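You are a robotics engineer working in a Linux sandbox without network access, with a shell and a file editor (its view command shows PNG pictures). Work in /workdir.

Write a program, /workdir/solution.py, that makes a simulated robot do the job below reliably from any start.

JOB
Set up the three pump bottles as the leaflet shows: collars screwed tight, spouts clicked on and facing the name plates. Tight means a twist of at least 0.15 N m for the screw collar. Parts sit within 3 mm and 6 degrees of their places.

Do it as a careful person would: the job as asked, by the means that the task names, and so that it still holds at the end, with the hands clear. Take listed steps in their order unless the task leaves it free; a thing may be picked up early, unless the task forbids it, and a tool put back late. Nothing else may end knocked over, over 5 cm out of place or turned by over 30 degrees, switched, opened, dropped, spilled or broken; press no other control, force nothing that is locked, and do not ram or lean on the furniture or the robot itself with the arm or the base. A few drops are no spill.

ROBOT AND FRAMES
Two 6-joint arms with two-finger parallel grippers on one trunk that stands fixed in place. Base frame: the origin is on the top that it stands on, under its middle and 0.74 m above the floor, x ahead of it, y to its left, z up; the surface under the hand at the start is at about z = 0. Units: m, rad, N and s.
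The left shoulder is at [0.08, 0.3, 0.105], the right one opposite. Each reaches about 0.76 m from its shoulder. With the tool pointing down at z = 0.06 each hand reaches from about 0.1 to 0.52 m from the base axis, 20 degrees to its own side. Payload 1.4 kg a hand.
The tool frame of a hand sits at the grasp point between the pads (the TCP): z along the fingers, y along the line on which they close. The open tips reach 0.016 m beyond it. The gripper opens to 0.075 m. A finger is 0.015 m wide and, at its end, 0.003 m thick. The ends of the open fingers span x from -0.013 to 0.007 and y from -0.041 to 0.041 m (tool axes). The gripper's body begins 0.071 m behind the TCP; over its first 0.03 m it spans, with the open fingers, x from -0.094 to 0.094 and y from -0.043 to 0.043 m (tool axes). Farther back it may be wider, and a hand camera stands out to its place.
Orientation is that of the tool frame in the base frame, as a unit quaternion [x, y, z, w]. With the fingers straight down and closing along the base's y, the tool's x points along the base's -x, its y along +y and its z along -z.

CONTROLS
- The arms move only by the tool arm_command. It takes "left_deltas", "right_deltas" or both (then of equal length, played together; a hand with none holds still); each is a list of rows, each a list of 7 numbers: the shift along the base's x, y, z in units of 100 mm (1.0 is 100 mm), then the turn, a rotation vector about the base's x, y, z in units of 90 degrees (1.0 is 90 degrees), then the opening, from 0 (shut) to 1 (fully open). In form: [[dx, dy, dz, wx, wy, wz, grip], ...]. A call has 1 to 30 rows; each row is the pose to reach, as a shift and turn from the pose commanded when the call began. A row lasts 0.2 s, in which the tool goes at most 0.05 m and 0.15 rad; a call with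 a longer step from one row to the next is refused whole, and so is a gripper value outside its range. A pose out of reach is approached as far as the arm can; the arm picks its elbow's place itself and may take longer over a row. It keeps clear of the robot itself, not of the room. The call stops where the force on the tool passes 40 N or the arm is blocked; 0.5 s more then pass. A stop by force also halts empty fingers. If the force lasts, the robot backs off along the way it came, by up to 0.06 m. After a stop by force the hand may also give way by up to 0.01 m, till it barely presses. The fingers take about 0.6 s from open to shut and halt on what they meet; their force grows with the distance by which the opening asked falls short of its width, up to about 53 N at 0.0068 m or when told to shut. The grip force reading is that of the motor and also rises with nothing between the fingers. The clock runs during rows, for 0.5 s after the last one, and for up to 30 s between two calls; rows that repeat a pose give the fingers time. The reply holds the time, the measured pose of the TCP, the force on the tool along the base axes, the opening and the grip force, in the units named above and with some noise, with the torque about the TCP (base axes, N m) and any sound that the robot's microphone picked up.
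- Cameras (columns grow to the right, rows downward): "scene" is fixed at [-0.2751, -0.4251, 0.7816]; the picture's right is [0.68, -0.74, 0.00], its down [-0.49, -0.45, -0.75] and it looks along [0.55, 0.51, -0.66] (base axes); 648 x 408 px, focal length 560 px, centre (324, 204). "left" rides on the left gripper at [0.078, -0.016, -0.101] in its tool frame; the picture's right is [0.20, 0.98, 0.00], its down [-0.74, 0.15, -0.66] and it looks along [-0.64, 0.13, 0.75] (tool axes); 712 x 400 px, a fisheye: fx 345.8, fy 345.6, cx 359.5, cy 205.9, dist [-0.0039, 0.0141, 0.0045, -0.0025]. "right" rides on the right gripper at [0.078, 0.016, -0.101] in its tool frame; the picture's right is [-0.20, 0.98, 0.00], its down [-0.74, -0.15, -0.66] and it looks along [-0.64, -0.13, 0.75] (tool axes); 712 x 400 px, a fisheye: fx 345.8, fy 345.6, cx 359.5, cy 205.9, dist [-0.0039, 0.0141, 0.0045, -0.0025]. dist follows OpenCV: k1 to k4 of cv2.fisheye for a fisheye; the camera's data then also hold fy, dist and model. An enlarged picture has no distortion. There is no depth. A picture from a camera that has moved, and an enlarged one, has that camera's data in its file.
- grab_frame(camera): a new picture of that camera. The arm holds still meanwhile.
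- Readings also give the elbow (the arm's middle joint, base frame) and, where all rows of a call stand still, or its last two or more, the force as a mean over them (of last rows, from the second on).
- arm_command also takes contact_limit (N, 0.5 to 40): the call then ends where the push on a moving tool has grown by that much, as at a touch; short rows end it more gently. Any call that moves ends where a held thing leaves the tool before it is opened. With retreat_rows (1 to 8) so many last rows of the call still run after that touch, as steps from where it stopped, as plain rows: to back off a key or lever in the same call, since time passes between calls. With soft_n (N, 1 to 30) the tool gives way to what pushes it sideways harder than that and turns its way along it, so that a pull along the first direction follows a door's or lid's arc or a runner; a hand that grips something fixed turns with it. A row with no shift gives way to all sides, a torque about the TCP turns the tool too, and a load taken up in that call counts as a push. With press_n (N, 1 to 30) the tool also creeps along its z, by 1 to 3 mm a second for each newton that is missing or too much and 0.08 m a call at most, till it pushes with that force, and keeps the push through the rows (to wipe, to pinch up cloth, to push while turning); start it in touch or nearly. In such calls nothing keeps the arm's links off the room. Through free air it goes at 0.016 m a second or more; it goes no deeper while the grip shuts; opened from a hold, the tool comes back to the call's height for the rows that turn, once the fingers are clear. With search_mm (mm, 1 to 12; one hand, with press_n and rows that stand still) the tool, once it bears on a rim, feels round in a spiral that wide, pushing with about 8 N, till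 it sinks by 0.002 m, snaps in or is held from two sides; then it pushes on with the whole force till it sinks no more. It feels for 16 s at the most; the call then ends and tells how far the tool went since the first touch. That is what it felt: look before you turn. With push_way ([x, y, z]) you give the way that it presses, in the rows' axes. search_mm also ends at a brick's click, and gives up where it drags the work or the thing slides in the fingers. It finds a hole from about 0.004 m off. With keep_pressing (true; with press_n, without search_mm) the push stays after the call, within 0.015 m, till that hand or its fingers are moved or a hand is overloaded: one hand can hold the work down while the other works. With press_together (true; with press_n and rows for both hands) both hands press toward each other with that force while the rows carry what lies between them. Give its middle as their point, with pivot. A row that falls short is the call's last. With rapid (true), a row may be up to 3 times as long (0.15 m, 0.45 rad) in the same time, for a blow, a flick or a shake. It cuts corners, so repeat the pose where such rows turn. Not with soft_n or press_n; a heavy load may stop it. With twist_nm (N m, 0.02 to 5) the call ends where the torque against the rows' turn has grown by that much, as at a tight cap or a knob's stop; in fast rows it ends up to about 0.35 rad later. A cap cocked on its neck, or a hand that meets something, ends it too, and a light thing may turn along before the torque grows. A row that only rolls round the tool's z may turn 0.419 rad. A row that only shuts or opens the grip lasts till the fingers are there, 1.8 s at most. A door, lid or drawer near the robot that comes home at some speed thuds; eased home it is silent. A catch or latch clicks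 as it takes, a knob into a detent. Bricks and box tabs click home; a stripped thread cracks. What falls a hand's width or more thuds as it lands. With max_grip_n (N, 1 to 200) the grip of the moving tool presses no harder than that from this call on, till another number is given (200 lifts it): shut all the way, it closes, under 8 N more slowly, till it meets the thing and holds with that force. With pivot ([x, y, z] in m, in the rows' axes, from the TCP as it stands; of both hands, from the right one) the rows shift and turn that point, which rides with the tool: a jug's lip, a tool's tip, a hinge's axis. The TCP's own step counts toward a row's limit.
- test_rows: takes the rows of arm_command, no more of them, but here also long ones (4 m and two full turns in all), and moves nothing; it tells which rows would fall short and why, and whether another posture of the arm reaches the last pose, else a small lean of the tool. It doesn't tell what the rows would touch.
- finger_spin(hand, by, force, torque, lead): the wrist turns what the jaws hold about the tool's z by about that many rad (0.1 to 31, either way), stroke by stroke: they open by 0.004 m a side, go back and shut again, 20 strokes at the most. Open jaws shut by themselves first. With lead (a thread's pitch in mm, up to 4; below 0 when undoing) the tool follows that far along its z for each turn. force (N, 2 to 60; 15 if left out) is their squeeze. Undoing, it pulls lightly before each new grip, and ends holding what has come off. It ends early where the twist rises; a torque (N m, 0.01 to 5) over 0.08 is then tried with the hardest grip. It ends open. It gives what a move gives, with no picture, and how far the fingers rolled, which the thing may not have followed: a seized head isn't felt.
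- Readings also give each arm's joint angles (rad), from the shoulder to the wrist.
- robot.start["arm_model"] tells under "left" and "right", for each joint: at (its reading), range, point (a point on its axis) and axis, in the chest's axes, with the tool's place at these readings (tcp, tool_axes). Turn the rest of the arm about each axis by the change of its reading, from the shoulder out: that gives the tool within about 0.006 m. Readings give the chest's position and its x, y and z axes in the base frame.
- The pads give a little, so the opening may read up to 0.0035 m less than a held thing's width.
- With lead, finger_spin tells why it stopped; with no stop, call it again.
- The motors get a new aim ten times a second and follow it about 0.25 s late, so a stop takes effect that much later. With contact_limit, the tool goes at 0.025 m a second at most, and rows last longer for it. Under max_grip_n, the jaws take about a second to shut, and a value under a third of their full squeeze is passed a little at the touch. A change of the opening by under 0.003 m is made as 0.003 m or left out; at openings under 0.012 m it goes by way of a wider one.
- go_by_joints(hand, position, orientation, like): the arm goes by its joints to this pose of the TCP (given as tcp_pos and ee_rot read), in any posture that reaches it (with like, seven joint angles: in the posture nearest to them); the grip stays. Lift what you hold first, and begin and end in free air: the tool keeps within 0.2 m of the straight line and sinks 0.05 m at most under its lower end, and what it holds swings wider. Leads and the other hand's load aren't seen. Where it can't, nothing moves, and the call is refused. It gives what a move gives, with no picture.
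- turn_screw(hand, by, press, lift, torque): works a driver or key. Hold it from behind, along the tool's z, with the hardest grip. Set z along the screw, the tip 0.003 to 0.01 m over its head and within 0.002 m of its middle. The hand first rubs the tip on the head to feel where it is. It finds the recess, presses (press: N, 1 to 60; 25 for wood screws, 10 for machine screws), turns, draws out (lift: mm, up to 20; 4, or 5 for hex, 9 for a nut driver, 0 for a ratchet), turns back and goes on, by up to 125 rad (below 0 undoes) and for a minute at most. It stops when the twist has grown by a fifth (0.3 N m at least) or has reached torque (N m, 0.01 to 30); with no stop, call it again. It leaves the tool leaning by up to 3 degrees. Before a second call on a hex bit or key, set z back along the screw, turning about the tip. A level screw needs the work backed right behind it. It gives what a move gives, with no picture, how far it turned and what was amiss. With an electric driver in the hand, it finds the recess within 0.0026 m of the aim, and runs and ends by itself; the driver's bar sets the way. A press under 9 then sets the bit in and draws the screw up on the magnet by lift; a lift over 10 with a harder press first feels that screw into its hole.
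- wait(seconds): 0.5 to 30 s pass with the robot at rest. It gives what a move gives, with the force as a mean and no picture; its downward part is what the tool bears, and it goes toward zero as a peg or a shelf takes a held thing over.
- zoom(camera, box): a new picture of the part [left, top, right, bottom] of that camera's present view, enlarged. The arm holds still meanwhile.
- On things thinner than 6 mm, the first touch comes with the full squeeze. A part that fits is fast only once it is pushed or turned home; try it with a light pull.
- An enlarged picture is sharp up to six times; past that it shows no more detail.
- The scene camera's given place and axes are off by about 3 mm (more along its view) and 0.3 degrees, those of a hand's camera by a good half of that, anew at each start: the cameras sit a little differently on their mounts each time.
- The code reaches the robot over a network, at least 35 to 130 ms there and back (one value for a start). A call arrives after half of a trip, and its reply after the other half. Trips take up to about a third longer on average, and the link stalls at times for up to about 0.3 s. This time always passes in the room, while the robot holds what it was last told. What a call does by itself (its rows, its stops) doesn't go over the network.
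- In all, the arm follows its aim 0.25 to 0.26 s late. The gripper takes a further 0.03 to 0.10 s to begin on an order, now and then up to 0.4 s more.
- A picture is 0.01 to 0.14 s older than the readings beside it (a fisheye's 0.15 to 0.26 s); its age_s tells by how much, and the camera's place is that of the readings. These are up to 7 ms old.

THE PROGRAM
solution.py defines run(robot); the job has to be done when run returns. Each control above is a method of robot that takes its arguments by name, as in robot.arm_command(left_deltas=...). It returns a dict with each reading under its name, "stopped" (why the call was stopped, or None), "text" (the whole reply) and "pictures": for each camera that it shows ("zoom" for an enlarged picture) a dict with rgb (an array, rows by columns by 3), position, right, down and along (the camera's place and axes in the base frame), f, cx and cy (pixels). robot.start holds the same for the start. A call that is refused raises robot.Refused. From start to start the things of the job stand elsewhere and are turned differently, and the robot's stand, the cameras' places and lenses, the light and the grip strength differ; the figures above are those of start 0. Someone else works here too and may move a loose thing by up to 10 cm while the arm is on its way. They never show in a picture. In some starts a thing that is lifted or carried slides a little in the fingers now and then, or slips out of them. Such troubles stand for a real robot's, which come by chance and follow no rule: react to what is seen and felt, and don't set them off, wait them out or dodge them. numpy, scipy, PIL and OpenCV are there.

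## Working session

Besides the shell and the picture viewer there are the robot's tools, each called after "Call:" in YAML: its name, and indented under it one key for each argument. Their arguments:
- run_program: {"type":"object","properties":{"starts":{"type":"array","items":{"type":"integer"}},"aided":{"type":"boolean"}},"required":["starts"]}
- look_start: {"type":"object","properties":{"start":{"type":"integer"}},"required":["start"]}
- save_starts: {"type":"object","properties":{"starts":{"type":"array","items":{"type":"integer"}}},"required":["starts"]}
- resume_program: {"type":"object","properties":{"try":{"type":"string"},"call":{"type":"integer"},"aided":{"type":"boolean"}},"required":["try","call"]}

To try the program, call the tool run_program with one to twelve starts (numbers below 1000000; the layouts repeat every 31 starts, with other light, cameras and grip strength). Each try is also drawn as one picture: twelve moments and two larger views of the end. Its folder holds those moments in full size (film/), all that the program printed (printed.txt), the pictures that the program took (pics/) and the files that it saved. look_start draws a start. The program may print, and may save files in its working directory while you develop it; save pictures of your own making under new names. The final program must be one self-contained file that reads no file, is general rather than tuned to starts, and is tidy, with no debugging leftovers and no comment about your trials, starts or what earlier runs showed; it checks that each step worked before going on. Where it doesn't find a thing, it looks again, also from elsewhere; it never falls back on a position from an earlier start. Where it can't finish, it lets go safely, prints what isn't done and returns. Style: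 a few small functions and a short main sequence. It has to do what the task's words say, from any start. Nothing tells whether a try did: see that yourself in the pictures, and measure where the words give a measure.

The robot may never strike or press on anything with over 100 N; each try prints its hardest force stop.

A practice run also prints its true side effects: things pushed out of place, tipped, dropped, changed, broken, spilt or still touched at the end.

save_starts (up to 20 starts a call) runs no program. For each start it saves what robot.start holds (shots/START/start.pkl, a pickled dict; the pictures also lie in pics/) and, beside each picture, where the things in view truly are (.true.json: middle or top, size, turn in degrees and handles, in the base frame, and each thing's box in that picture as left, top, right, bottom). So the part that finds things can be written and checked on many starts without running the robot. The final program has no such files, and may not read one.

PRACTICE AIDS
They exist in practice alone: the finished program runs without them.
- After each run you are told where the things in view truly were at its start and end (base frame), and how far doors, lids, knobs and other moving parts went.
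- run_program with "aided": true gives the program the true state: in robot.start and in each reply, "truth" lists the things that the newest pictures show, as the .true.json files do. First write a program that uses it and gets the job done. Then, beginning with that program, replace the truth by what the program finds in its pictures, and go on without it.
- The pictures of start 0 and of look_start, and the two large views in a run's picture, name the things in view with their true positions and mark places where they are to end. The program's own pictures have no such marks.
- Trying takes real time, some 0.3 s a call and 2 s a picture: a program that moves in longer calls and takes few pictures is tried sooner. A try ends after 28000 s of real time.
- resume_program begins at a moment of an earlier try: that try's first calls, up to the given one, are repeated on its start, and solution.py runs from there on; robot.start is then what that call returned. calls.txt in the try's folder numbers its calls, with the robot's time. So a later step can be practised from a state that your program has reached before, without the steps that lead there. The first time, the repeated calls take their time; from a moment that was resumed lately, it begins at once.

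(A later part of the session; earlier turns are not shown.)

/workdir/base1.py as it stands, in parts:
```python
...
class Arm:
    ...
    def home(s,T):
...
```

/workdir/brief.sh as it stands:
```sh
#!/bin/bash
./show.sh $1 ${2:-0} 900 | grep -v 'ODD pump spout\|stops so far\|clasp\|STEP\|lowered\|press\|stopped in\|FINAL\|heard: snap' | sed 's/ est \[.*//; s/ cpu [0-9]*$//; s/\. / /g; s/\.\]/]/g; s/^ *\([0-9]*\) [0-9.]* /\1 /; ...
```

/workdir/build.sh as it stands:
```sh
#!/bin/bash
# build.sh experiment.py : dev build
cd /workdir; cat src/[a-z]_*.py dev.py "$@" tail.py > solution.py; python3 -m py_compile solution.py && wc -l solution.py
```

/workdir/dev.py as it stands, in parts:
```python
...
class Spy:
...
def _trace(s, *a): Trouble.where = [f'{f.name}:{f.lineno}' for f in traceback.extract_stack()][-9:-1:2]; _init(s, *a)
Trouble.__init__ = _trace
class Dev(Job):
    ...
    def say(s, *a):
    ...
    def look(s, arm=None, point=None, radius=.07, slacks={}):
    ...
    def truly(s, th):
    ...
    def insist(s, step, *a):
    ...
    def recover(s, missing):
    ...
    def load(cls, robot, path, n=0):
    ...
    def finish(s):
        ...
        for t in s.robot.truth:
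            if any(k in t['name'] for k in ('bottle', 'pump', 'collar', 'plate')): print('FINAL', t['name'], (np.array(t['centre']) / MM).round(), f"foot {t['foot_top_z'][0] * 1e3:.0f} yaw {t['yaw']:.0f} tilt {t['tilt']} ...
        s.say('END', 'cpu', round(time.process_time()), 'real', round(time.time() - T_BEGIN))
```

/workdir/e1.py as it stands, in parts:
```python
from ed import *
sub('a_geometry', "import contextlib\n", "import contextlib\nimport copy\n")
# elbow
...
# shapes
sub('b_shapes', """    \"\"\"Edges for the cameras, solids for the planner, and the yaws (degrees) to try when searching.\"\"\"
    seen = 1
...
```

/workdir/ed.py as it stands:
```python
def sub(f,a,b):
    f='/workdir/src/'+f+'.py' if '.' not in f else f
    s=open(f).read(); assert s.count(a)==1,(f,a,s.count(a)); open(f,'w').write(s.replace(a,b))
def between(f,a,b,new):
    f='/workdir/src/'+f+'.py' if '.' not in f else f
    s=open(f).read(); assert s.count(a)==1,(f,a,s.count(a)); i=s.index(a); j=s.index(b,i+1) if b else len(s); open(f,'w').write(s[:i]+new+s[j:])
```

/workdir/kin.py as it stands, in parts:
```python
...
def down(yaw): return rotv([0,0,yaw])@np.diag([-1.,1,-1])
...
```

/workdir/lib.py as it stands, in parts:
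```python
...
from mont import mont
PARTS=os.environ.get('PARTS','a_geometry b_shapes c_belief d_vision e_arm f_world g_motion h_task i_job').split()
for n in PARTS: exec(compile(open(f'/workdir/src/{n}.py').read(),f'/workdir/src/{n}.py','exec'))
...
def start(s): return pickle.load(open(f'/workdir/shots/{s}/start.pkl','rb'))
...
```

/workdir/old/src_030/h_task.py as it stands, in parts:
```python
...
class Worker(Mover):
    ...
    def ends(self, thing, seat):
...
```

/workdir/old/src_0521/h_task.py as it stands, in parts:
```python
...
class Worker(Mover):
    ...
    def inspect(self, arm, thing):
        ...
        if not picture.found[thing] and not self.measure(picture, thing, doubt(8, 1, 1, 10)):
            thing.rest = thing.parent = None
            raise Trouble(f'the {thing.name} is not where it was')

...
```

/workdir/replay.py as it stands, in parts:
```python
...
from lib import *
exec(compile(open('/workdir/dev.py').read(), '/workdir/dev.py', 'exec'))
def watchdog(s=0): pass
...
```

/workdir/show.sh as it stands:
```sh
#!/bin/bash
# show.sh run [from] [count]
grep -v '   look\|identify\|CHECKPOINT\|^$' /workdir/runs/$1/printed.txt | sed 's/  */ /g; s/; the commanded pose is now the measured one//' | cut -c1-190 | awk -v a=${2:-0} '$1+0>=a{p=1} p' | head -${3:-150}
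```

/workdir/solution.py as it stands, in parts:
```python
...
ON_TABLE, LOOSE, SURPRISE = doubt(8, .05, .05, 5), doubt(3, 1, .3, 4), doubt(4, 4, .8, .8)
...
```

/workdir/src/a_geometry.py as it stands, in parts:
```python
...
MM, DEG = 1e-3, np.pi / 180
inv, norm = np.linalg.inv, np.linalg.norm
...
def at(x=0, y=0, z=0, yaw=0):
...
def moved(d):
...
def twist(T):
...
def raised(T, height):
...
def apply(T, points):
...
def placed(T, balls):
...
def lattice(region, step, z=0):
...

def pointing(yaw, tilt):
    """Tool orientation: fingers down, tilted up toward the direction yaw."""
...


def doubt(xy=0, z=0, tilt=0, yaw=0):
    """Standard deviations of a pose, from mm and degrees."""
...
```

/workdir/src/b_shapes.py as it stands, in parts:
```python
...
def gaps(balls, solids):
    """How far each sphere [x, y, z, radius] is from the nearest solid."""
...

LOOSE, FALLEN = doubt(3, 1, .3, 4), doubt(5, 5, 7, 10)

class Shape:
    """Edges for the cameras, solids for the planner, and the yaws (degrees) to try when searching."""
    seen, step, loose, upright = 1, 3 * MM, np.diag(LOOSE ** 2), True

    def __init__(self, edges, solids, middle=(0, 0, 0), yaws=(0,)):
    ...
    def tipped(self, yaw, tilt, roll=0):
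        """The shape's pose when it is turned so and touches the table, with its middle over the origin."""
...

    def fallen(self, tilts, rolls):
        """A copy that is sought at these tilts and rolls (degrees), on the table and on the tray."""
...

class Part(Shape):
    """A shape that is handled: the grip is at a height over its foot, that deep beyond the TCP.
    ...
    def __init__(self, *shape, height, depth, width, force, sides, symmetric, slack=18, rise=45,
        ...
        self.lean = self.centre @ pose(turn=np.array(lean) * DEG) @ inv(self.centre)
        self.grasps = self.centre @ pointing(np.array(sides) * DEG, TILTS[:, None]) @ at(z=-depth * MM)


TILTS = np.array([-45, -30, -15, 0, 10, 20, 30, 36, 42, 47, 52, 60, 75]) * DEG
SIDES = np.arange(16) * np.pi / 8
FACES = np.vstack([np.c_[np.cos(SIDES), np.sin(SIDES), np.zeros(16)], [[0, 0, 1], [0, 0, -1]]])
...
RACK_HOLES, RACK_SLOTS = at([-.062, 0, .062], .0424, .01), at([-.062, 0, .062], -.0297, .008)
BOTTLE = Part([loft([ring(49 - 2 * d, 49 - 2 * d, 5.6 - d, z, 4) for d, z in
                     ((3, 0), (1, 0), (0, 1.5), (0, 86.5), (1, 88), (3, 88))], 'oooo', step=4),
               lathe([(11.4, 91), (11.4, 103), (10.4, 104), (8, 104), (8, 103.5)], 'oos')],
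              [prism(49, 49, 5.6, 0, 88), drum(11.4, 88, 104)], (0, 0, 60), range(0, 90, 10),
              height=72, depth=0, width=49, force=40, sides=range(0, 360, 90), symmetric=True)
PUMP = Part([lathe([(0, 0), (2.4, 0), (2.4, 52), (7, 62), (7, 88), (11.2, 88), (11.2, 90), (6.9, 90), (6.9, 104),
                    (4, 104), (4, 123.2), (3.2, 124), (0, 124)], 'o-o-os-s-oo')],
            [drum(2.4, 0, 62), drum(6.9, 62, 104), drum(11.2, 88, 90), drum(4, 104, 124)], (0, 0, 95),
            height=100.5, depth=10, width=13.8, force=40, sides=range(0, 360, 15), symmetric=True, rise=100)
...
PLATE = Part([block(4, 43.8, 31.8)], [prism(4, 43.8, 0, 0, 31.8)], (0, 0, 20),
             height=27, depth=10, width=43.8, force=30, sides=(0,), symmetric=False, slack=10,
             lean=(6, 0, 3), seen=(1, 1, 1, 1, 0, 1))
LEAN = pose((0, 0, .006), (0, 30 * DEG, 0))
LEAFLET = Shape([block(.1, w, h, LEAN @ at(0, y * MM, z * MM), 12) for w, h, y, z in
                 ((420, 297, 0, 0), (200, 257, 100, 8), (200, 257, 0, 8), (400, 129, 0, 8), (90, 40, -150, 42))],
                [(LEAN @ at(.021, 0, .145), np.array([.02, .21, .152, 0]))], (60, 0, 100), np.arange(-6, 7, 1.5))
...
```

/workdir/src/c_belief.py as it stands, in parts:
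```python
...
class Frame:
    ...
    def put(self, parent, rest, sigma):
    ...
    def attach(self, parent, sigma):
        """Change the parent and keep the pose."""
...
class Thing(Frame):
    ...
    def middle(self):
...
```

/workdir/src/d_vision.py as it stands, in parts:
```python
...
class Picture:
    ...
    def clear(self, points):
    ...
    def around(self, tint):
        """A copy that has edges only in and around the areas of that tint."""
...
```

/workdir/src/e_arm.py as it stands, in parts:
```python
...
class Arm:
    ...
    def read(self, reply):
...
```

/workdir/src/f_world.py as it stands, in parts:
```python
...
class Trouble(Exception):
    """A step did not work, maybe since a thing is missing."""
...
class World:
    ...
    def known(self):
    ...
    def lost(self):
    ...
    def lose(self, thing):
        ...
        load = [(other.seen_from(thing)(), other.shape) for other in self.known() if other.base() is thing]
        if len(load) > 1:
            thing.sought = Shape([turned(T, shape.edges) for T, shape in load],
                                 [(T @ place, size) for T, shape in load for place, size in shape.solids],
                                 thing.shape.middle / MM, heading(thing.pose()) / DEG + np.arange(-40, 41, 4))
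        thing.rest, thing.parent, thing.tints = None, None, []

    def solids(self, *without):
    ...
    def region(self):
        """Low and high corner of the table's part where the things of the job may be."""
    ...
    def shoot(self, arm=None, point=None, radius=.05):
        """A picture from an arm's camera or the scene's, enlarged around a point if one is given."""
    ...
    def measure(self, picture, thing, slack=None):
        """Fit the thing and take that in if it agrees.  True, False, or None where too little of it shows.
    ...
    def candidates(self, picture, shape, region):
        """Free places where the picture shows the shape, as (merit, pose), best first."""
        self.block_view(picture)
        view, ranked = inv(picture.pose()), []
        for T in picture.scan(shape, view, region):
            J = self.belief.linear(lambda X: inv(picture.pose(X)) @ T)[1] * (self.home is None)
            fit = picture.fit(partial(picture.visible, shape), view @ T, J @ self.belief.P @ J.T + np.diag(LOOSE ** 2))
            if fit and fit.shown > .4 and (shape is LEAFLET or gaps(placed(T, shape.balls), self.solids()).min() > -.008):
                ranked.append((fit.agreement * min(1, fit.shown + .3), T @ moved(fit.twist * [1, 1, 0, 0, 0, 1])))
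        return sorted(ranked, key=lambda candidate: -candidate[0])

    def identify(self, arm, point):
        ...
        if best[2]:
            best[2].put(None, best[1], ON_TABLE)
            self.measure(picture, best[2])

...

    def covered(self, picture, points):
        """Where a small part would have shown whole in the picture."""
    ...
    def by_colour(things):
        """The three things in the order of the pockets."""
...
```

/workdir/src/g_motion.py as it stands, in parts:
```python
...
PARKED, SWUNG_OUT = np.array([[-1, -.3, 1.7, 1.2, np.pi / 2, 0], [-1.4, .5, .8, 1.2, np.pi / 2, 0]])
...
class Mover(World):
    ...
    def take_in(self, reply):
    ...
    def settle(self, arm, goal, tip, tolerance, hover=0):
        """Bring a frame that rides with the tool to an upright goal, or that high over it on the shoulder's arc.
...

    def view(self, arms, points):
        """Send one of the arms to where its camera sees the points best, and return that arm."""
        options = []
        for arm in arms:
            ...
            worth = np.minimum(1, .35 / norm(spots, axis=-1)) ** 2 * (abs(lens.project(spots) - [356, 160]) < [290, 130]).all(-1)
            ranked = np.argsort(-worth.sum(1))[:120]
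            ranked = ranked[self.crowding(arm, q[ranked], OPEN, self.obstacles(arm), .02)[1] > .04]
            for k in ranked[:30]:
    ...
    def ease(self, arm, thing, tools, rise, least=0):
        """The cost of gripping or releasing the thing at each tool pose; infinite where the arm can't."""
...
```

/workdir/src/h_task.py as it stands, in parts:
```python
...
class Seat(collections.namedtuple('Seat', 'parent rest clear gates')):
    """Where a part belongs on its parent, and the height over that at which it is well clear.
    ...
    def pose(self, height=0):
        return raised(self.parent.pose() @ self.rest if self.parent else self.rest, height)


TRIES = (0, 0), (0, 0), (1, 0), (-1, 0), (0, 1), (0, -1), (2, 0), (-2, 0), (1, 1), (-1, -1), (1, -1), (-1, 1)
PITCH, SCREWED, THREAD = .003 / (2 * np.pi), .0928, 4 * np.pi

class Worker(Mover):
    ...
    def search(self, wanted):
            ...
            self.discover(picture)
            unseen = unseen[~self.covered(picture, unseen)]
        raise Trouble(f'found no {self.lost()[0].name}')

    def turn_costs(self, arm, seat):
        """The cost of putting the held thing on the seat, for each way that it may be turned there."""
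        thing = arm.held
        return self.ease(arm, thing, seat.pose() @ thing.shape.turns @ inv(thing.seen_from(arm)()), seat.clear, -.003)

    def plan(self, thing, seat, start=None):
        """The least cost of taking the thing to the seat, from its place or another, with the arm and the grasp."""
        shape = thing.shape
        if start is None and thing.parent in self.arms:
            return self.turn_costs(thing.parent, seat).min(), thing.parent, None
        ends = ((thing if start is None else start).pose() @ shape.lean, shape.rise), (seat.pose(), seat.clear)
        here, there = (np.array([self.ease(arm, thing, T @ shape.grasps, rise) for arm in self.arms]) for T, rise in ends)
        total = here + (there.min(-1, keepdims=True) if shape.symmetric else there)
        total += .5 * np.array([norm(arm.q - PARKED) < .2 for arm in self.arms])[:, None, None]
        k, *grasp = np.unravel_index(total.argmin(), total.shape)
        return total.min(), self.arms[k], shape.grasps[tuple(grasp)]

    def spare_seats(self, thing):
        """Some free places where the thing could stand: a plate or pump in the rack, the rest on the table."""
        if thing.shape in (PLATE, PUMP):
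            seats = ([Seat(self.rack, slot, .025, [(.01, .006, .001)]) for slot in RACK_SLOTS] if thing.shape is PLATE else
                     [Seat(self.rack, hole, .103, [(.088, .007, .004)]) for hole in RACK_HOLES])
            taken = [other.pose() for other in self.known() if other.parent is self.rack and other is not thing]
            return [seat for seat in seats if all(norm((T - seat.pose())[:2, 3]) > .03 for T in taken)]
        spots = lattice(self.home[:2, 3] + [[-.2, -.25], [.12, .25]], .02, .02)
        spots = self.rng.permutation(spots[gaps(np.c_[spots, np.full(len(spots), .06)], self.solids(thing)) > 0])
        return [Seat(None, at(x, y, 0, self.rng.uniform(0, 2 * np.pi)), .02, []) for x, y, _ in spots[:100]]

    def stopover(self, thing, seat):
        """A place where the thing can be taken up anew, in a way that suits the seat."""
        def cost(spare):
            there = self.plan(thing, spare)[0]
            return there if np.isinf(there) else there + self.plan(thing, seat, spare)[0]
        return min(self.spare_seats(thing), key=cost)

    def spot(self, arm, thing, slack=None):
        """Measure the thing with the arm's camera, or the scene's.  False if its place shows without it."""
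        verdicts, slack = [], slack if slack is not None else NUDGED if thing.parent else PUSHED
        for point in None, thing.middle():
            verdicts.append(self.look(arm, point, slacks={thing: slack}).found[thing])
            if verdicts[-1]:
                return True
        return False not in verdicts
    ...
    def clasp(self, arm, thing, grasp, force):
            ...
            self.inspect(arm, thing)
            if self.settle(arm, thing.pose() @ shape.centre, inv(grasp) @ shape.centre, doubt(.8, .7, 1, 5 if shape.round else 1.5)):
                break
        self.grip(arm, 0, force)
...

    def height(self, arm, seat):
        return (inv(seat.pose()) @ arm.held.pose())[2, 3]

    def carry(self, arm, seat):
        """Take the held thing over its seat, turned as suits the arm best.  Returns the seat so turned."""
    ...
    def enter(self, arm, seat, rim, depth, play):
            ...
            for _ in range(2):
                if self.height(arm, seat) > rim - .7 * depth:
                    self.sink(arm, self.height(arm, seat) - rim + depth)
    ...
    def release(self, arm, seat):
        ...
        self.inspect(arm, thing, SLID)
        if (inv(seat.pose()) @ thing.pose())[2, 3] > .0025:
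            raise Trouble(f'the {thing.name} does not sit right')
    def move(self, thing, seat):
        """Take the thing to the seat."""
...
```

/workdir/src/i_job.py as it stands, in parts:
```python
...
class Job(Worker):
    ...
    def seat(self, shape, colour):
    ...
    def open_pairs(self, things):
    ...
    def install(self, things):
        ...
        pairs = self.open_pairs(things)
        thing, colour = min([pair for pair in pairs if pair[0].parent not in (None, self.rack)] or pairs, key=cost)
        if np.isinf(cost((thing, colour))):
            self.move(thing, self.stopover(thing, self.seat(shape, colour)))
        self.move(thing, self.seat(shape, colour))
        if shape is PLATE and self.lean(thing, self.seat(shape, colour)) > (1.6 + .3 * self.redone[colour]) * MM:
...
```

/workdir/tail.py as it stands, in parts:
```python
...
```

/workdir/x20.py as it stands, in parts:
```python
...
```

```bash
cd /workdir; cat > e3.py <<'E'
from ed import *
sub('b_shapes', "doubt(5, 5, 7, 10)", "doubt(7, 7, 7, 10)")
sub('b_shapes', """    seen, step, loose, upright = 1, 3 * MM, np.diag(LOOSE ** 2), True
""", """    seen, step, loose, upright, fallen = 1, 3 * MM, np.diag(LOOSE ** 2), True, None
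""")
between('b_shapes', "    def fallen(self, tilts, rolls):", "class Part(", """    def tumbled(self, tilts, rolls):
        \"\"\"A copy that is sought at these tilts and rolls (degrees), on the table and on the tray.\"\"\"
        shape = copy.copy(self)
        yaw, tilt, roll = np.array(list(itertools.product(range(0, 360, 15), tilts, rolls))).T
        rests, pivot = self.tipped(yaw * DEG, tilt * DEG, roll * DEG), pose(self.middle)
        shape.rests = np.vstack([rests, raised(rests[(roll == 0) & (tilt < 100)], .03)])
        spread = twist(pivot @ moved(1e-3 * np.diag(FALLEN)) @ inv(pivot)) / 1e-3
        shape.step, shape.loose, shape.upright = 5 * MM, spread.T @ spread, False
        return shape


""")
sub('b_shapes', """        self.grasps = self.centre @ pointing(np.array(sides) * DEG, TILTS[:, None]) @ at(z=-depth * MM)
""", """        self.grasps = self.centre @ pointing(np.array(sides) * DEG, np.r_[TILTS, STEEP][:, None]) @ at(z=-depth * MM)
""")
sub('b_shapes', "SIDES = np.arange(16)", "STEEP = np.array([-135, -120, -105, -90, -75, -60, -52, 90, 105, 120, 135]) * DEG\nSIDES = np.arange(16)")
sub('b_shapes', "LEAN = pose((0, 0, .006)", """BOTTLE.fallen = BOTTLE.tumbled((0, 20, 45, 70, 90, 110, 128, 150, 180), (0, 30, 60))
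PUMP.fallen = PUMP.tumbled((0, 45, 68, 85, 102, 120), [0])
LEAN = pose((0, 0, .006)""")
# world
sub('f_world', """        if len(load) > 1:
""", """        thing.sought = thing.shape.fallen or thing.shape
        if len(load) > 1:
""")
sub('f_world', "thing.rest, thing.parent, thing.tints = None, None, []", "thing.rest = thing.parent = None")
sub('f_world', """            best[2].put(None, best[1], ON_TABLE)
""", """            best[2].tints = []
            best[2].put(None, best[1], ON_TABLE)
""")
between('f_world', "            fit = picture.fit(partial(picture.visible, shape), view @ T, J @", "        return sorted(ranked", """            fit = picture.fit(partial(picture.visible, shape), view @ T, J @ self.belief.P @ J.T + shape.loose)
            if fit and fit.shown > .4 and (shape is LEAFLET or gaps(placed(T, shape.balls), solids).min() > -.008):
                twist_found = fit.twist * ([1, 1, 0, 0, 0, 1] if shape.upright else 1)
                ranked.append((fit.agreement * min(1, fit.shown + .3), T @ moved(twist_found)))
""")
sub('f_world', "        view, ranked = inv(picture.pose()), []\n", "        view, ranked, solids = inv(picture.pose()), [], self.solids(None if shape.upright else self.tray)\n")
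sub('f_world', "    def covered(self", """    def traces(self, picture, thing, region):
        \"\"\"Candidates for a fallen thing, by its colour if it has one.\"\"\"
        return self.candidates(picture.around(np.median(thing.tints, 0)) if thing.tints else picture, thing.sought, region)

    @staticmethod
    def reconcile(shots, shape, T):
        \"\"\"Fit a guess to each of the pictures in turn, twice.  Returns how well it then agrees, and the pose.\"\"\"
        S, merits = shape.loose, []
        for picture, view in shots * 2:
            fit = picture.fit(partial(picture.visible, shape), view @ T, S)
            merits.append(fit.agreement * min(1, fit.shown + .5) if fit else 0)
            if fit:
                T, S = T @ moved(fit.twist), inv(inv(S) + fit.H) + np.diag(doubt(1.2, 1.2, .3, .3) ** 2)
        return np.mean(merits[len(shots):]), T

    def covered(self""")
# motion
sub('g_motion', """    def view(self, arms, points):
        \"\"\"Send one of the arms to where its camera sees the points best, and return that arm.\"\"\"
""", """    def view(self, arms, points, used=()):
        \"\"\"Send one of the arms to where its camera sees the points best, away from used views.  Returns that arm.\"\"\"
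""")
sub('g_motion', """            ranked = np.argsort(-worth.sum(1))[:120]
""", """            for view in used:
                worth *= np.minimum(1, norm((views @ inv(view))[:, None, :3, 3], axis=-1) / .2) ** 2
            ranked = np.argsort(-worth.sum(1))[:120]
""")
# task
sub('h_task', """            unseen = unseen[~self.covered(picture, unseen)]
        raise Trouble(f'found no {self.lost()[0].name}')
""", """            unseen = unseen[~self.covered(picture, unseen)]
            for thing in [thing for thing in self.lost() if not thing.sought.upright][:1]:
                for merit, T in self.traces(picture, thing, self.region())[:1]:
                    if merit > .55:
                        self.examine(thing, apply(T, thing.shape.middle[None])[0])
        raise Trouble(f'found no {self.lost()[0].name}')

    def examine(self, thing, point):
        \"\"\"Find out if and how a fallen thing lies near the point, which takes views from three sides.\"\"\"
        shots, guesses = [], []
        for k in range(3):
            arm = self.view(self.arms, point + .04 * FACES, [view for _, view in shots])
            self.look(arm)
            picture = self.shoot(arm, point, .1)
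            shots.append((picture, inv(picture.pose())))
            guesses += [(k, T) for _, T in self.traces(picture, thing, point[:2] + [[-.06], [.06]])[:6]]
        results = [self.reconcile(shots[k:] + shots[:k], thing.sought, T) for k, T in guesses]
        merit, T = max(results + [(0, None)], key=lambda result: result[0])
        if merit > .7:
            thing.put(None, T, doubt(2, 2, 2, 2))
            self.measure(picture, thing)
""")
sub('h_task', """        here, there = (np.array([self.ease(arm, thing, T @ shape.grasps, rise) for arm in self.arms]) for T, rise in ends)
""", """        grasps = shape.grasps[:len(TILTS)] if is_upright(ends[0][0]) else shape.grasps
        here, there = (np.array([self.ease(arm, thing, T @ grasps, rise) for arm in self.arms]) for T, rise in ends)
""")
sub('h_task', "self.arms[k], shape.grasps[tuple(grasp)]", "self.arms[k], grasps[tuple(grasp)]")
sub('a_geometry', "def pointing(", "def is_upright(T):\n    return T[2, 2] > .9\n\n\ndef pointing(")
between('h_task', "    def spare_seats(", "    def spot(", """    def spare_seats(self, thing):
        \"\"\"Some free places for the thing: a plate or pump stands in the rack, the rest on the table.

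        What has fallen over may also be laid down.\"\"\"
        shape, spots = thing.shape, lattice(self.home[:2, 3] + [[-.2, -.25], [.12, .25]], .02, .02)
        spots = self.rng.permutation(spots[gaps(np.c_[spots, np.full(len(spots), .07)], self.solids(thing)) > 0])
        places = [at(x, y, 0, self.rng.uniform(0, 2 * np.pi)) for x, y, _ in spots[:80]]
        seats = [Seat(None, place, .02, []) for place in places]
        if shape in (PLATE, PUMP):
            seats = ([Seat(self.rack, slot, .025, [(.01, .006, .001)]) for slot in RACK_SLOTS] if shape is PLATE else
                     [Seat(self.rack, hole, .103, [(.088, .007, .004)]) for hole in RACK_HOLES])
            taken = [other.pose() for other in self.known() if other.parent is self.rack and other is not thing]
            seats = [seat for seat in seats if all(norm((T - seat.pose())[:2, 3]) > .03 for T in taken)]
        if not is_upright(thing.pose()):
            seats += [Seat(None, place @ shape.tipped(0, 90 * DEG), .02, []) for place in places]
        return seats

    def stopover(self, thing, seat):
        \"\"\"A place where the thing can be taken up anew, in a way that suits the seat, or else stands.\"\"\"
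        def cost(spare):
            there = self.plan(thing, spare)[0]
            return there if np.isinf(there) else there + min(self.plan(thing, seat, spare)[0], 60 - 20 * is_upright(spare.rest))
        return min(self.spare_seats(thing), key=cost)

""")
sub('h_task', """            if self.settle(arm, thing.pose() @ shape.centre, inv(grasp) @ shape.centre, doubt(.8, .7, 1, 5 if shape.round else 1.5)):
""", """            goal = pose((thing.pose() @ shape.centre)[:3, 3])
            if self.settle(arm, goal, inv(thing.pose() @ grasp) @ goal, doubt(.8, .7, 1, 5 if shape.round else 1.5)):
""")
sub('h_task', """    def height(self, arm, seat):
        return (inv(seat.pose()) @ arm.held.pose())[2, 3]

""", "")
sub('h_task', """if self.parent else self.rest, height)
""", """if self.parent else self.rest, height)

    def height(self, thing):
        return (thing.pose() - self.pose())[2, 3]
""")
s=open('src/h_task.py').read().replace("self.height(arm, seat)","seat.height(arm.held)").replace("(inv(seat.pose()) @ thing.pose())[2, 3] > .0025","seat.height(thing) > .0025 and is_upright(seat.rest)"); open('src/h_task.py','w').write(s)
# job
sub('i_job', """        thing, colour = min([pair for pair in pairs if pair[0].parent not in (None, self.rack)] or pairs, key=cost)
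        if np.isinf(cost((thing, colour))):
            self.move(thing, self.stopover(thing, self.seat(shape, colour)))
""", """        astray = [(thing, colour) for thing, colour in pairs if thing.parent not in (None, self.rack) or thing.sought is not shape]
        thing, colour = min(astray or pairs, key=cost)
        for _ in range(3):
            if np.isinf(cost((thing, colour))):
                self.move(thing, self.stopover(thing, self.seat(shape, colour)))
""")
E
python3 e3.py; cat >> dev.py <<'E'
_rec = World.reconcile
def _reconcile(shots, shape, T):
    m, T2 = _rec(shots, shape, T); Dev.recs.append((m, T2, shape)); return m, T2
Dev.recs = []; Dev.reconcile = staticmethod(_reconcile)
def _examine(s, thing, point):
    s.recs.clear(); s.say('EXAMINE', thing.name, (point / MM).round()); Job_.examine(s, thing, point)
    for m, T, sh in sorted(s.recs, key=lambda r: -r[0])[:4]: print(f'      merit {m:.2f} centre', (apply(T, np.array([[0, 0, .052 if sh.width > .04 else .062]]))[0] / MM).round(), 'tilt', round(np.arccos(T[2, 2].clip(-1, 1)) / DEG), 'heading', round(np.arctan2(T[1, 2], T[0, 2]) / DEG))
    if thing.known(): s.say('  FOUND', s.truly(thing))
def _stopover(s, thing, seat):
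    t = time.process_time(); r = Job_.stopover(s, thing, seat); s.say('STOPOVER', twist(r.pose()), 'cost', round(s.plan(thing, r)[0], 1), round(s.plan(thing, seat, r)[0], 1), 'cpu', round(time.process_time() - t)); return r
Job_ = Dev.__mro__[1]; Dev.examine, Dev.stopover = _examine, _stopover
E
cat > x22.py <<'E'
# resume right after a recorded drop
CASES = {'035_start0': (36, 48, 0), '035_start7': (22, 31, 2), '035_start14': (81, 92, 1)}
def run(robot):
    for RUN, (ck, n, col) in CASES.items():
        log = {e[0]: e for e in pickle.load(open(f'/workdir/runs/{RUN}/log.pkl', 'rb'))}
        if norm(np.array(log[n][3]['left_tcp_pos'] + log[n][3]['right_tcp_pos']) - (list(robot.start['left_tcp_pos']) + list(robot.start['right_tcp_pos']))) < .01: break
    w = Dev.load(robot, f'/workdir/runs/{RUN}/ck_{ck}.pkl', n); print(RUN)
    try:
        w.take_in(dict(robot.start, text=''))
        arm = w.arms['right_deltas' in log[n][2]]; other = w.arms[arm is w.arms[0]]
        arm.command, arm.adrift, arm.opening = arm.q, True, 0
        if norm(other.q - PARKED) < .2: other.command = PARKED
        arm.held = w.by_colour(w.bottles)[col]; arm.held.attach(arm, doubt(1))
        w.recover(None)
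        for _ in w.open_pairs(w.bottles)[:1]: w.insist(w.install, w.bottles)
        w.insist(w.withdraw); w.finish()
    except Exception:
        traceback.print_exc(file=sys.stdout)
    pickle.dump(Spy.log, open('log.pkl', 'wb'))
    print('\n' * 60)
E
./build.sh x22.py; python3 - <<'E'
import pickle,numpy as np
for r,ck in (('035_start0',36),('035_start7',22),('035_start14',81)):
    st=pickle.load(open(f'/workdir/runs/{r}/ck_{ck}.pkl','rb')); print([(a[0].round(2),a[2]) for a in st['arms']])
E
```

```text
1787 solution.py
[(array([-1.  , -0.3 ,  1.7 ,  1.2 ,  1.58,  0.  ]), False), (array([ 0.86,  0.51,  0.97,  1.43,  1.28, -0.89]), False)]
[(array([-1.01, -0.3 ,  1.7 ,  1.2 ,  1.57, -0.01]), False), (array([1.25, 0.48, 0.96, 1.3 , 1.58, 0.03]), False)]
[(array([ 0.77,  0.51,  1.18,  1.21,  1.29, -0.7 ]), False), (array([-0.99, -0.3 ,  1.7 ,  1.2 ,  1.57,  0.01]), False)]
```

Call:
resume_program:
  try: "035_start7"
  call: 31
  aided: true

```text
start 7: the program ran to its end; ended at 69 s after 0 calls; force stops 0; side effects: none; picture: runs/036_start7/film.png
truly, at the start (base frame, m): blue square bottle middle [0.175, -0.174, 0.052], turned 12.0 degrees; white pump middle [0.42, 0.214, 0.072], turned 93.0 degrees; blue name plate middle [0.361, 0.139, 0.024], turned -87.0 degrees; cream square bottle middle [0.451, -0.023, 0.052], turned 163.0 degrees; white pump middle [0.358, 0.211, 0.072], turned 93.0 degrees; cream name plate middle [0.299, 0.136, 0.024], turned -87.0 degrees; red square bottle middle [0.289, -0.33, 0.052], turned 94.0 degrees; white pump middle [0.296, 0.208, 0.072], turned 93.0 degrees; red name plate middle [0.423, 0.142, 0.024], turned -87.0 degrees; screw collar middle [0.131, -0.015, 0.008], turned 103.0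 degrees; pump spout middle [0.158, 0.184, 0.011], turned 120.0 degrees; screw collar middle [0.127, 0.062, 0.008], turned -85.0 degrees; pump spout middle [0.235, -0.08, 0.011], turned 124.0 degrees; screw collar middle [0.487, 0.118, 0.008], turned -75.0 degrees; pump spout middle [0.352, -0.238, 0.011], turned 23.0 degrees; medium hair roller middle [0.363, 0.311, 0.031], turned 90.0 degrees
truly, at the end (base frame, m): blue square bottle middle [0.175, -0.174, 0.052], turned 12.0 degrees; white pump middle [0.42, 0.214, 0.072], turned 93.0 degrees; blue name plate middle [0.361, 0.139, 0.024], turned -87.0 degrees; cream square bottle middle [0.451, -0.023, 0.052], turned 163.0 degrees; white pump middle [0.358, 0.211, 0.072], turned 93.0 degrees; cream name plate middle [0.299, 0.136, 0.024], turned -87.0 degrees; red square bottle middle [0.407, -0.298, 0.025], turned 82.0 degrees; white pump middle [0.296, 0.208, 0.072], turned 93.0 degrees; red name plate middle [0.423, 0.142, 0.024], turned -87.0 degrees; screw collar middle [0.131, -0.015, 0.008], turned 103.0 degrees; pump spout middle [0.158, 0.184, 0.011], turned 120.0 degrees; screw collar middle [0.127, 0.062, 0.008], turned -85.0 degrees; pump spout middle [0.235, -0.08, 0.011], turned 124.0 degrees; screw collar middle [0.487, 0.118, 0.008], turned -75.0 degrees; pump spout middle [0.353, -0.237, 0.011], turned 30.0 degrees; bottle caddy middle [0.34, -0.04, 0.017], turned -90.0 degrees
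035_start7
Traceback (most recent call last):
  File "solution.py", line 1776, in run
    w.recover(None)
    ~~~~~~~~~^^^^^^
  File "solution.py", line 1709, in recover
    s.say('  RECOVER', Trouble.where); s.odd(); super().recover(missing)
                       ^^^^^^^^^^^^^
AttributeError: type object 'Trouble' has no attribute 'where'
```

```bash
cd /workdir; sed -i 's/^Trouble.__init__ = _trace/Trouble.__init__ = _trace; Trouble.where = None/' dev.py; python3 - <<'E'
s=open('/workdir/dev.py').read()
s=s.replace("if any(k in t['name'] for k in ('bottle', 'pump', 'collar', 'plate')): print('FINAL'","if any(k in t['name'] for k in ('bottle', 'pump', 'collar', 'plate')): print('FINAL'")
open('/workdir/dev.py','w').write(s)
E
./build.sh x22.py
```

```text
1787 solution.py
```

Call:
resume_program:
  try: "035_start7"
  call: 31
  aided: true

```text
start 7: the program ran to its end; ended at 213 s after 63 calls; force stops 0; side effects: none; picture: runs/037_start7/film.png
truly, at the start (base frame, m): blue square bottle middle [0.175, -0.174, 0.052], turned 12.0 degrees; white pump middle [0.42, 0.214, 0.072], turned 93.0 degrees; blue name plate middle [0.361, 0.139, 0.024], turned -87.0 degrees; cream square bottle middle [0.451, -0.023, 0.052], turned 163.0 degrees; white pump middle [0.358, 0.211, 0.072], turned 93.0 degrees; cream name plate middle [0.299, 0.136, 0.024], turned -87.0 degrees; red square bottle middle [0.289, -0.33, 0.052], turned 94.0 degrees; white pump middle [0.296, 0.208, 0.072], turned 93.0 degrees; red name plate middle [0.423, 0.142, 0.024], turned -87.0 degrees; screw collar middle [0.131, -0.015, 0.008], turned 103.0 degrees; pump spout middle [0.158, 0.184, 0.011], turned 120.0 degrees; screw collar middle [0.127,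 0.062, 0.008], turned -85.0 degrees; pump spout middle [0.235, -0.08, 0.011], turned 124.0 degrees; screw collar middle [0.487, 0.118, 0.008], turned -75.0 degrees; pump spout middle [0.352, -0.238, 0.011], turned 23.0 degrees; medium hair roller middle [0.363, 0.311, 0.031], turned 90.0 degrees
truly, at the end (base frame, m): blue square bottle middle [0.175, -0.174, 0.052], turned 12.0 degrees; white pump middle [0.42, 0.214, 0.072], turned 93.0 degrees; blue name plate middle [0.361, 0.139, 0.024], turned -87.0 degrees; cream square bottle middle [0.451, -0.023, 0.052], turned 163.0 degrees; white pump middle [0.358, 0.211, 0.072], turned 93.0 degrees; cream name plate middle [0.299, 0.136, 0.024], turned -87.0 degrees; red square bottle middle [0.354, -0.116, 0.06], turned 90.0 degrees; white pump middle [0.296, 0.208, 0.072], turned 93.0 degrees; red name plate middle [0.423, 0.142, 0.024], turned -87.0 degrees; screw collar middle [0.131, -0.015, 0.008], turned 103.0 degrees; pump spout middle [0.158, 0.184, 0.011], turned 120.0 degrees; screw collar middle [0.127, 0.062, 0.008], turned -85.0 degrees; pump spout middle [0.235, -0.08, 0.011], turned 124.0 degrees; screw collar middle [0.487, 0.118, 0.008], turned -75.0 degrees; pump spout middle [0.353, -0.237, 0.011], turned 30.0 degrees; large hair roller middle [0.235, 0.445, 0.031], turned 90.0 degrees
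0.2 -0.2  0.1 -0.  -0. ] fi100 fi100 bo80 bo95 sp94
  71   look r w [ 0.7 -0.1  0.2 -0.3 -0.1  0.1] tr83? fi88 fi81 bo80 ~bo89 bo80 bo97 sp79
  73   look r w [-0.2 -1.6  0.7  0.3 -0.1 -0.1] tr78? fi89 fi80 bo88 bo100 sp74
  74  181.9   clasp [-0.7 -0.4  0.2 -0.4  0.5  0.5] w 50.5
  76   look r z [-1.1  0.1  0.2  0.  -0.2  0.2] fi98 fi84 bo87 bo100 sp64
  78   look r w [ 1.   0.9 -1.4 -0.3  0.   0.1] tr76 fi98 fi84 tr94 ra92 bo96 bo78 co81 sp60 na83
  79   look r z [ 0.1 -0.1 -0.  -0.  -0.1 -0. ] fi98 fi84 tr98 bo88 bo83
  81   look s z  tr99 bo100 bo77
  82   look r z [ 0.5 -0.4  0.8  0.1  0.1 -0.1] fi99 fi84 tr94 bo88 bo81
  84   look r z [-0.3  0.2 -0.2 -0.  -0.   0.1] fi97 fi84 tr93 bo82 ~bo88 bo82 bo89
  84  196.4   lined [0. 0.] [ 0.7 -0.   4.   0.1  0.2 -0.4] | TRUE [ 356. -115.   90.] foot 37 yaw 89 tilt 1 est [ 353. -112.]
  86   look r z [-0.1  0.3  0.  -0.1  0.  -0. ] fi98 fi84 tr99 bo93 bo86
  86  199.4   entered [-0.6 -0.7 -7.2 -1.   1.7 -0.4] | TRUE [ 356. -115.   78.] foot 25 yaw 89 tilt 3 est [ 354. -111.]
  88   look r z [ 0.4 -0.8  0.5  0.1  0.  -0. ] fi98 fi84 tr93 bo95 bo89
  88  202.0   lowered [ 0.9 -0.2  0.6 -0.  -0.  -0.2] lag [ 0.4 -1.4  0.7 -2.9  1.3 -0.7] F [5. 4. 0.] w 50.2
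  92   look r w [ 0.6  0.9 -0.7 -0.1 -0.1  0. ] tr75? fi99 fi89 ra96 bo92 bo76 co77 sp57 na82
  92  207.4   SITS bottle [-0.6 -0.5  0.3 -0.   0.3 -0.8] | TRUE [ 354. -116.   60.] foot 8 yaw 90 tilt 0 est [ 352. -112.]
  92  207.4 CHECKPOINT 92
  92  207.4 STEP withdraw
  93  212.4 CHECKPOINT 93
FINAL blue square bottle [ 175. -174.   52.] foot 0 yaw 12 tilt 0
FINAL white pump [420. 214.  72.] foot 10 yaw 93 tilt 0
FINAL blue name plate [361. 139.  24.] foot 8 yaw -87 tilt 0
FINAL cream square bottle [451. -23.  52.] foot 0 yaw 163 tilt 0
FINAL white pump [358. 211.  72.] foot 10 yaw 93 tilt 0
FINAL cream name plate [299. 136.  24.] foot 8 yaw -87 tilt 0
FINAL red square bottle [ 354. -116.   60.] foot 8 yaw 90 tilt 0
FINAL white pump [296. 208.  72.] foot 10 yaw 93 tilt 0
FINAL red name plate [423. 142.  24.] foot 8 yaw -87 tilt 0
FINAL screw collar [131. -15.   8.] foot 0 yaw 103 tilt 0
FINAL pump spout [158. 184.  11.] foot 0 yaw 120 tilt 0
FINAL screw collar [127.  62.   8.] foot 0 yaw -85 tilt 0
FINAL pump spout [235. -80.  11.] foot 0 yaw 124 tilt 0
FINAL screw collar [487. 118.   8.] foot 0 yaw -75 tilt 0
FINAL pump spout [ 353. -237.   11.] foot 0 yaw 30 tilt 0
  94  212.4 END cpu 57 real 173
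```

```bash
cd /workdir; sed -i "s/print('\\\\n' \* 60)/print('-' + ' ' * 3000 + '-')/" tail.py x22.py; tail -2 tail.py; ./brief.sh 037_start7 | head -30; ./build.sh x22.py
```

```text
    try: _run(robot)
    finally: faulthandler.cancel_dump_traceback_later()
035_start7
31 RECOVER None
33 RETRACED bottle False
36 EXAMINE bottle [375 -288 40]
 merit 0.93 centre [406 -298 24] tilt 90 heading -9
 merit 0.93 centre [406 -296 26] tilt 90 heading -9
 merit 0.93 centre [407 -296 25] tilt 90 heading -8
 merit 0.39 centre [403 -289 28] tilt 96 heading -20
48 FOUND | [407 -298 25] foot 0 yaw 82 tilt 90
48 STOPOVER [238.9 -207.7 24.5 69.1 69.4 -69.1] cost 1.2 3.7
48 PICK bottle [355 -290 25] right tilt 90
66 SITS bottle [0.6 0.2 0.1 0.1 -0 1.7] | [247 -263 25] foot 0 yaw 1 tilt 90
66 PICK bottle [239 -208 24] right tilt 52
84 lined [0 0] [0.7 -0 4 0.1 0.2 -0.4] | [356 -115 90] foot 37 yaw 89 tilt 1
86 entered [-0.6 -0.7 -7.2 -1 1.7 -0.4] | [356 -115 78] foot 25 yaw 89 tilt 3
92 SITS bottle [-0.6 -0.5 0.3 -0 0.3 -0.8] | [354 -116 60] foot 8 yaw 90 tilt 0
94 END cpu 57 real 173
1787 solution.py
```

Call:
resume_program:
  try: "035_start0"
  call: 48
  aided: true

```text
start 0: the program ran to its end; ended at 271 s after 69 calls; force stops 0; side effects: none; picture: runs/038_start0/film.png
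truly, at the start (base frame, m): blue square bottle middle [0.226, 0.111, 0.052], turned 122.0 degrees; white pump middle [0.383, 0.303, 0.072], turned 75.0 degrees; blue name plate middle [0.305, 0.249, 0.024], turned -105.0 degrees; cream square bottle middle [0.247, -0.179, 0.052], turned -118.0 degrees; white pump middle [0.323, 0.319, 0.072], turned 75.0 degrees; cream name plate middle [0.245, 0.265, 0.024], turned -105.0 degrees; red square bottle middle [0.455, -0.064, 0.052], turned -16.0 degrees; white pump middle [0.263, 0.335, 0.072], turned 76.0 degrees; red name plate middle [0.365, 0.234, 0.024], turned -105.0 degrees; screw collar middle [0.171, 0.042, 0.008], turned 179.0 degrees; pump spout middle [0.474, 0.039, 0.011], turned 159.0 degrees; screw collar middle [0.557, 0.34, 0.008], turned -139.0 degrees; pump spout middle [0.22, -0.024, 0.011], turned 119.0 degrees; pump spout middle [0.349, -0.209, 0.011], turned 90.0 degrees; drying rack middle [0.312, 0.278, 0.049], turned 75.0 degrees; medium hair roller middle [0.363, 0.411, 0.031], turned 90.0 degrees
truly, at the end (base frame, m): blue square bottle middle [0.353, 0.134, 0.06], turned 90.0 degrees; white pump middle [0.383, 0.303, 0.072], turned 75.0 degrees; blue name plate middle [0.305, 0.249, 0.024], turned -105.0 degrees; cream square bottle middle [0.247, -0.179, 0.052], turned -118.0 degrees; white pump middle [0.323, 0.319, 0.072], turned 75.0 degrees; cream name plate middle [0.245, 0.265, 0.024], turned -105.0 degrees; red square bottle middle [0.455, -0.064, 0.052], turned -16.0 degrees; white pump middle [0.263, 0.335, 0.072], turned 76.0 degrees; red name plate middle [0.365, 0.234, 0.024], turned -105.0 degrees; screw collar middle [0.171, 0.042, 0.008], turned 179.0 degrees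; pump spout middle [0.474, 0.039, 0.011], turned 159.0 degrees; screw collar middle [0.557, 0.34, 0.008], turned -139.0 degrees; pump spout middle [0.22, -0.024, 0.011], turned 119.0 degrees; pump spout middle [0.349, -0.209, 0.011], turned 90.0 degrees; large hair roller middle [0.235, 0.545, 0.031], turned 90.0 degrees; small hair roller middle [0.235, 0.478, 0.031], turned 90.0 degrees
                                                                                                                                                                                                                                                                                                                                                                                                                                                                                                                                                                                                                                                                                                                                                                                                                                                                                                                                                                                                                                                                                                                                                                                                                                                                                                                                                                                                                                                                                                                                                                                                                                                                                                                                                                                                                                                                                                                                                                                                                                                                                       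                                                                                                                                                                                                                                                                                                                                                                                                                                                                                                           -
```

Call:
resume_program:
  try: "035_start14"
  call: 92
  aided: true

```text
start 14: the program ran to its end; ended at 445 s after 158 calls; force stops 0; side effects: pump bottle is still touched; picture: runs/039_start14/film.png
truly, at the start (base frame, m): blue square bottle middle [0.158, 0.169, 0.052], turned -60.0 degrees; white pump middle [0.414, 0.337, 0.072], turned 87.0 degrees; blue name plate middle [0.348, 0.268, 0.024], turned -93.0 degrees; cream square bottle middle [0.19, -0.125, 0.052], turned 135.0 degrees; white pump middle [0.352, 0.34, 0.072], turned 87.0 degrees; cream name plate middle [0.287, 0.271, 0.024], turned -93.0 degrees; red square bottle middle [0.165, 0.051, 0.052], turned -91.0 degrees; white pump middle [0.29, 0.343, 0.072], turned 87.0 degrees; red name plate middle [0.41, 0.265, 0.024], turned -93.0 degrees; screw collar middle [0.231, 0.09, 0.008], turned 113.0 degrees; pump spout middle [0.213, -0.028, 0.011], turned -142.0 degrees; screw collar middle [0.131, -0.043, 0.008], turned 118.0 degrees; pump spout middle [0.336, -0.165, 0.011], turned -67.0 degrees; screw collar middle [0.478, 0.091, 0.008], turned -161.0 degrees; pump spout middle [0.415, -0.112, 0.011], turned -30.0 degrees; drying rack middle [0.35, 0.297, 0.049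], turned 87.0 degrees
truly, at the end (base frame, m): blue square bottle middle [0.354, 0.135, 0.06], turned -90.0 degrees; white pump middle [0.414, 0.337, 0.072], turned 87.0 degrees; blue name plate middle [0.348, 0.268, 0.024], turned -93.0 degrees; cream square bottle middle [0.355, 0.059, 0.078], turned -2.0 degrees; white pump middle [0.352, 0.34, 0.072], turned 87.0 degrees; cream name plate middle [0.287, 0.271, 0.024], turned -93.0 degrees; red square bottle middle [0.353, -0.014, 0.06], turned -180.0 degrees; white pump middle [0.29, 0.343, 0.072], turned 87.0 degrees; screw collar middle [0.231, 0.09, 0.008], turned 113.0 degrees; pump spout middle [0.213, -0.028, 0.011], turned -142.0 degrees; screw collar middle [0.131, -0.043, 0.008], turned 118.0 degrees; pump spout middle [0.336, -0.165, 0.011], turned -67.0 degrees; screw collar middle [0.481, 0.091, 0.008], turned -162.0 degrees; bottle caddy middle [0.34, 0.06, 0.017], turned -90.0 degrees; red bath cup middle [0.25, -0.52, 0.017], turned 90.0 degrees; blue bath cup middle [0.125, -0.535, 0.017], turned 90.0 degrees
                                                                                                                                                                                                                                                                                                                                                                                                                                                                                                                                                                                                                                                                                                                                                                                                                                                                                                                                                                                                                                                                                                                                                                                                                                                                                                                                             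                                                                                                                                                                                                                                                                                                                                                                                                                                                                                                                                                                                                                                                                                                                                                                                                                                                                                                                                                                                                                                                                                                                                                                                                                                                     -
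```

```bash
cd /workdir; ./brief.sh 038_start0 | head -30; ./brief.sh 039_start14 | head -70; grep -n "print('" x20.py
```

```text
035_start0
48 RECOVER None
50 RETRACED bottle False
54 EXAMINE bottle [415 146 36]
 merit 0.83 centre [429 160 42] tilt 111 heading 43
 merit 0.48 centre [429 157 39] tilt 116 heading 38
 merit 0.32 centre [412 150 54] tilt 144 heading -65
 merit 0.32 centre [412 144 55] tilt 128 heading -48
67 FOUND | [430 164 42] foot -5 yaw 126 tilt 110
67 STOPOVER [195.9 179.4 24.5 81.7 60.3 -81.7] cost 2.9 3.7
67 PICK bottle [393 127 60] left tilt 135
84 SITS bottle [-0.8 1.2 0.1 0.6 0.2 0.8] | [185 135 25] foot 0 yaw -18 tilt 90
84 PICK bottle [197 179 25] left tilt 60
107 lined [0 0] [0.4 0.3 3.3 0 -0 0.6] | [354 135 89] foot 37 yaw 90 tilt 1
109 entered [-0.2 0.9 -7.5 1.4 1 0.5] | [355 135 78] foot 25 yaw 90 tilt 3
115 SITS bottle [-1.3 -0.9 -0.1 -0.3 0.3 -0.7] | [353 134 60] foot 8 yaw 90 tilt 0
117 END cpu 56 real 274
- -
035_start14
92 RECOVER None
94 RETRACED bottle False
96 EXAMINE bottle [422 81 39]
 merit 0.87 centre [414 79 44] tilt 126 heading 5
 merit 0.86 centre [414 79 44] tilt 126 heading 5
 merit 0.86 centre [415 79 42] tilt 126 heading 5
 merit 0.85 centre [415 80 42] tilt 126 heading 5
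109 FOUND | [421 81 42] foot -9 yaw 93 tilt 126
109 STOPOVER [222.3 218.8 24.5 90.5 52.6 -90.5] cost 2.3 3.6
109 PICK bottle [372 76 74] left tilt 135
133 SITS bottle [-1.1 -0.9 0.4 -0.1 0.4 1 ] | [200 176 25] foot 0 yaw -30 tilt 90
133 PICK bottle [221 219 26] left tilt 52
152 lined [0 0] [0.4 0.2 5.2 -0.1 -0.1 0.4] | [354 61 91] foot 39 yaw 0 tilt 2
154 entered [3.1 -0.5 -6.9 -1.5 -0.4 0 ] | [355 59 79] foot 25 yaw -1 tilt 2
Trouble: the bottle has slipped
156 RECOVER ['run:1777', 'insist:1568', 'move:1410', 'lower:1372']
169 lined [0 0] [1.2 0.4 4.5 -0.3 -0.2 0.2] | [354 60 91] foot 38 yaw 0 tilt 1
172 entered [1.4 -1.2 -8 -2 0.4 0.3] | [355 59 78] foot 24 yaw 0 tilt 3
Trouble: the bottle has slipped
172 RECOVER ['run:1777', 'insist:1568', 'move:1406', 'enter:1358']
182 lined [0 0] [-0.5 1.1 4.3 0.4 0 -0 ] | [355 61 91] foot 38 yaw -1 tilt 1
185 entered [1.8 -0.9 -8.6 -1.4 0.3 -0.4] | [355 59 77] foot 24 yaw -1 tilt 2
Trouble: the bottle has slipped
185 RECOVER ['run:1777', 'insist:1568', 'move:1406', 'enter:1358']
195 lined [0 0] [0.1 0.6 5.7 0.5 -0.3 -0.2] | [354 60 92] foot 40 yaw 0 tilt 1
197 entered [0.7 -2.6 -7.3 -2.5 -1 -0.9] | [354 60 79] foot 26 yaw 0 tilt 2
Trouble: the bottle has slipped
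199 RECOVER ['run:1777', 'insist:1568', 'move:1410', 'lower:1372']
210 lined [0 0] [1.3 1.3 4.8 -0 -0.5 -0.2] | [355 60 90] foot 38 yaw -1 tilt 1
212 entered [1.3 -0.6 -8.4 -1.7 0.3 -0.3] | [355 59 78] foot 24 yaw -1 tilt 2
Trouble: the bottle has slipped
212 RECOVER ['run:1777', 'insist:1568', 'move:1406', 'enter:1358']
222 lined [0 0] [0.8 1.6 5 0.9 -0.3 -0.6] | [355 60 91] foot 39 yaw -1 tilt 1
224 entered [1.4 -0.5 -7.1 -0.6 0.1 -1.1] | [354 59 79] foot 27 yaw -2 tilt 1
Trouble: the bottle has slipped
224 RECOVER ['run:1777', 'insist:1568', 'move:1406', 'enter:1358']
234 lined [0 0] [-0.4 0.8 4.9 0.8 -0.3 -0.5] | [354 62 91] foot 39 yaw -1 tilt 1
236 entered [2.1 -0.4 -5.7 -0.6 -0.5 -1.1] | [354 59 81] foot 28 yaw -2 tilt 1
Trouble: the bottle has slipped
238 RECOVER ['run:1777', 'insist:1568', 'move:1410', 'lower:1372']
248 lined [0 0] [-0 1 2.9 0.4 0.1 -0.7] | [355 61 89] foot 36 yaw -1 tilt 2
250 entered [1.3 -0.7 -8.3 -1.1 0.3 -1.2] | [355 59 78] foot 25 yaw -2 tilt 2
Trouble: the bottle has slipped
Traceback (most recent call last):
 File "solution.py", line 1777, in run
 for _ in w.open_pairs(w.bottles)[:1]: w.insist(w.install, w.bottles)
 ~~~~~~~~^^^^^^^^^^^^^^^^^^^^^^
 File "solution.py", line 1707, in insist
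 File "solution.py", line 1572, in insist
 raise last
 File "solution.py", line 1568, in insist
 return step(*arguments)
 File "solution.py", line 1510, in install
 self.move(thing, self.seat(shape, colour))
 ~~~~~~~~~^^^^^^^^^^^^^^^^^^^^^^^^^^^^^^^^^
 File "solution.py", line 1406, in move
 self.enter(arm, seat, *gate)
 ~~~~~~~~~~^^^^^^^^^^^^^^^^^^
 File "solution.py", line 1685, in enter
 try: super().enter(arm, seat, rim, depth, play)
 ~~~~~~~~~~~~~^^^^^^^^^^^^^^^^^^^^^^^^^^^^^
 File "solution.py", line 1358, in enter
 self.check_hold(arm)
 ~~~~~~~~~~~~~~~^^^^^
 File "solution.py", line 1319, in check_hold
 raise Trouble(f'the {thing.name} has slipped')
<run_path>.Trouble: the bottle has slipped
- -
7:    print('\n' * 60)
```

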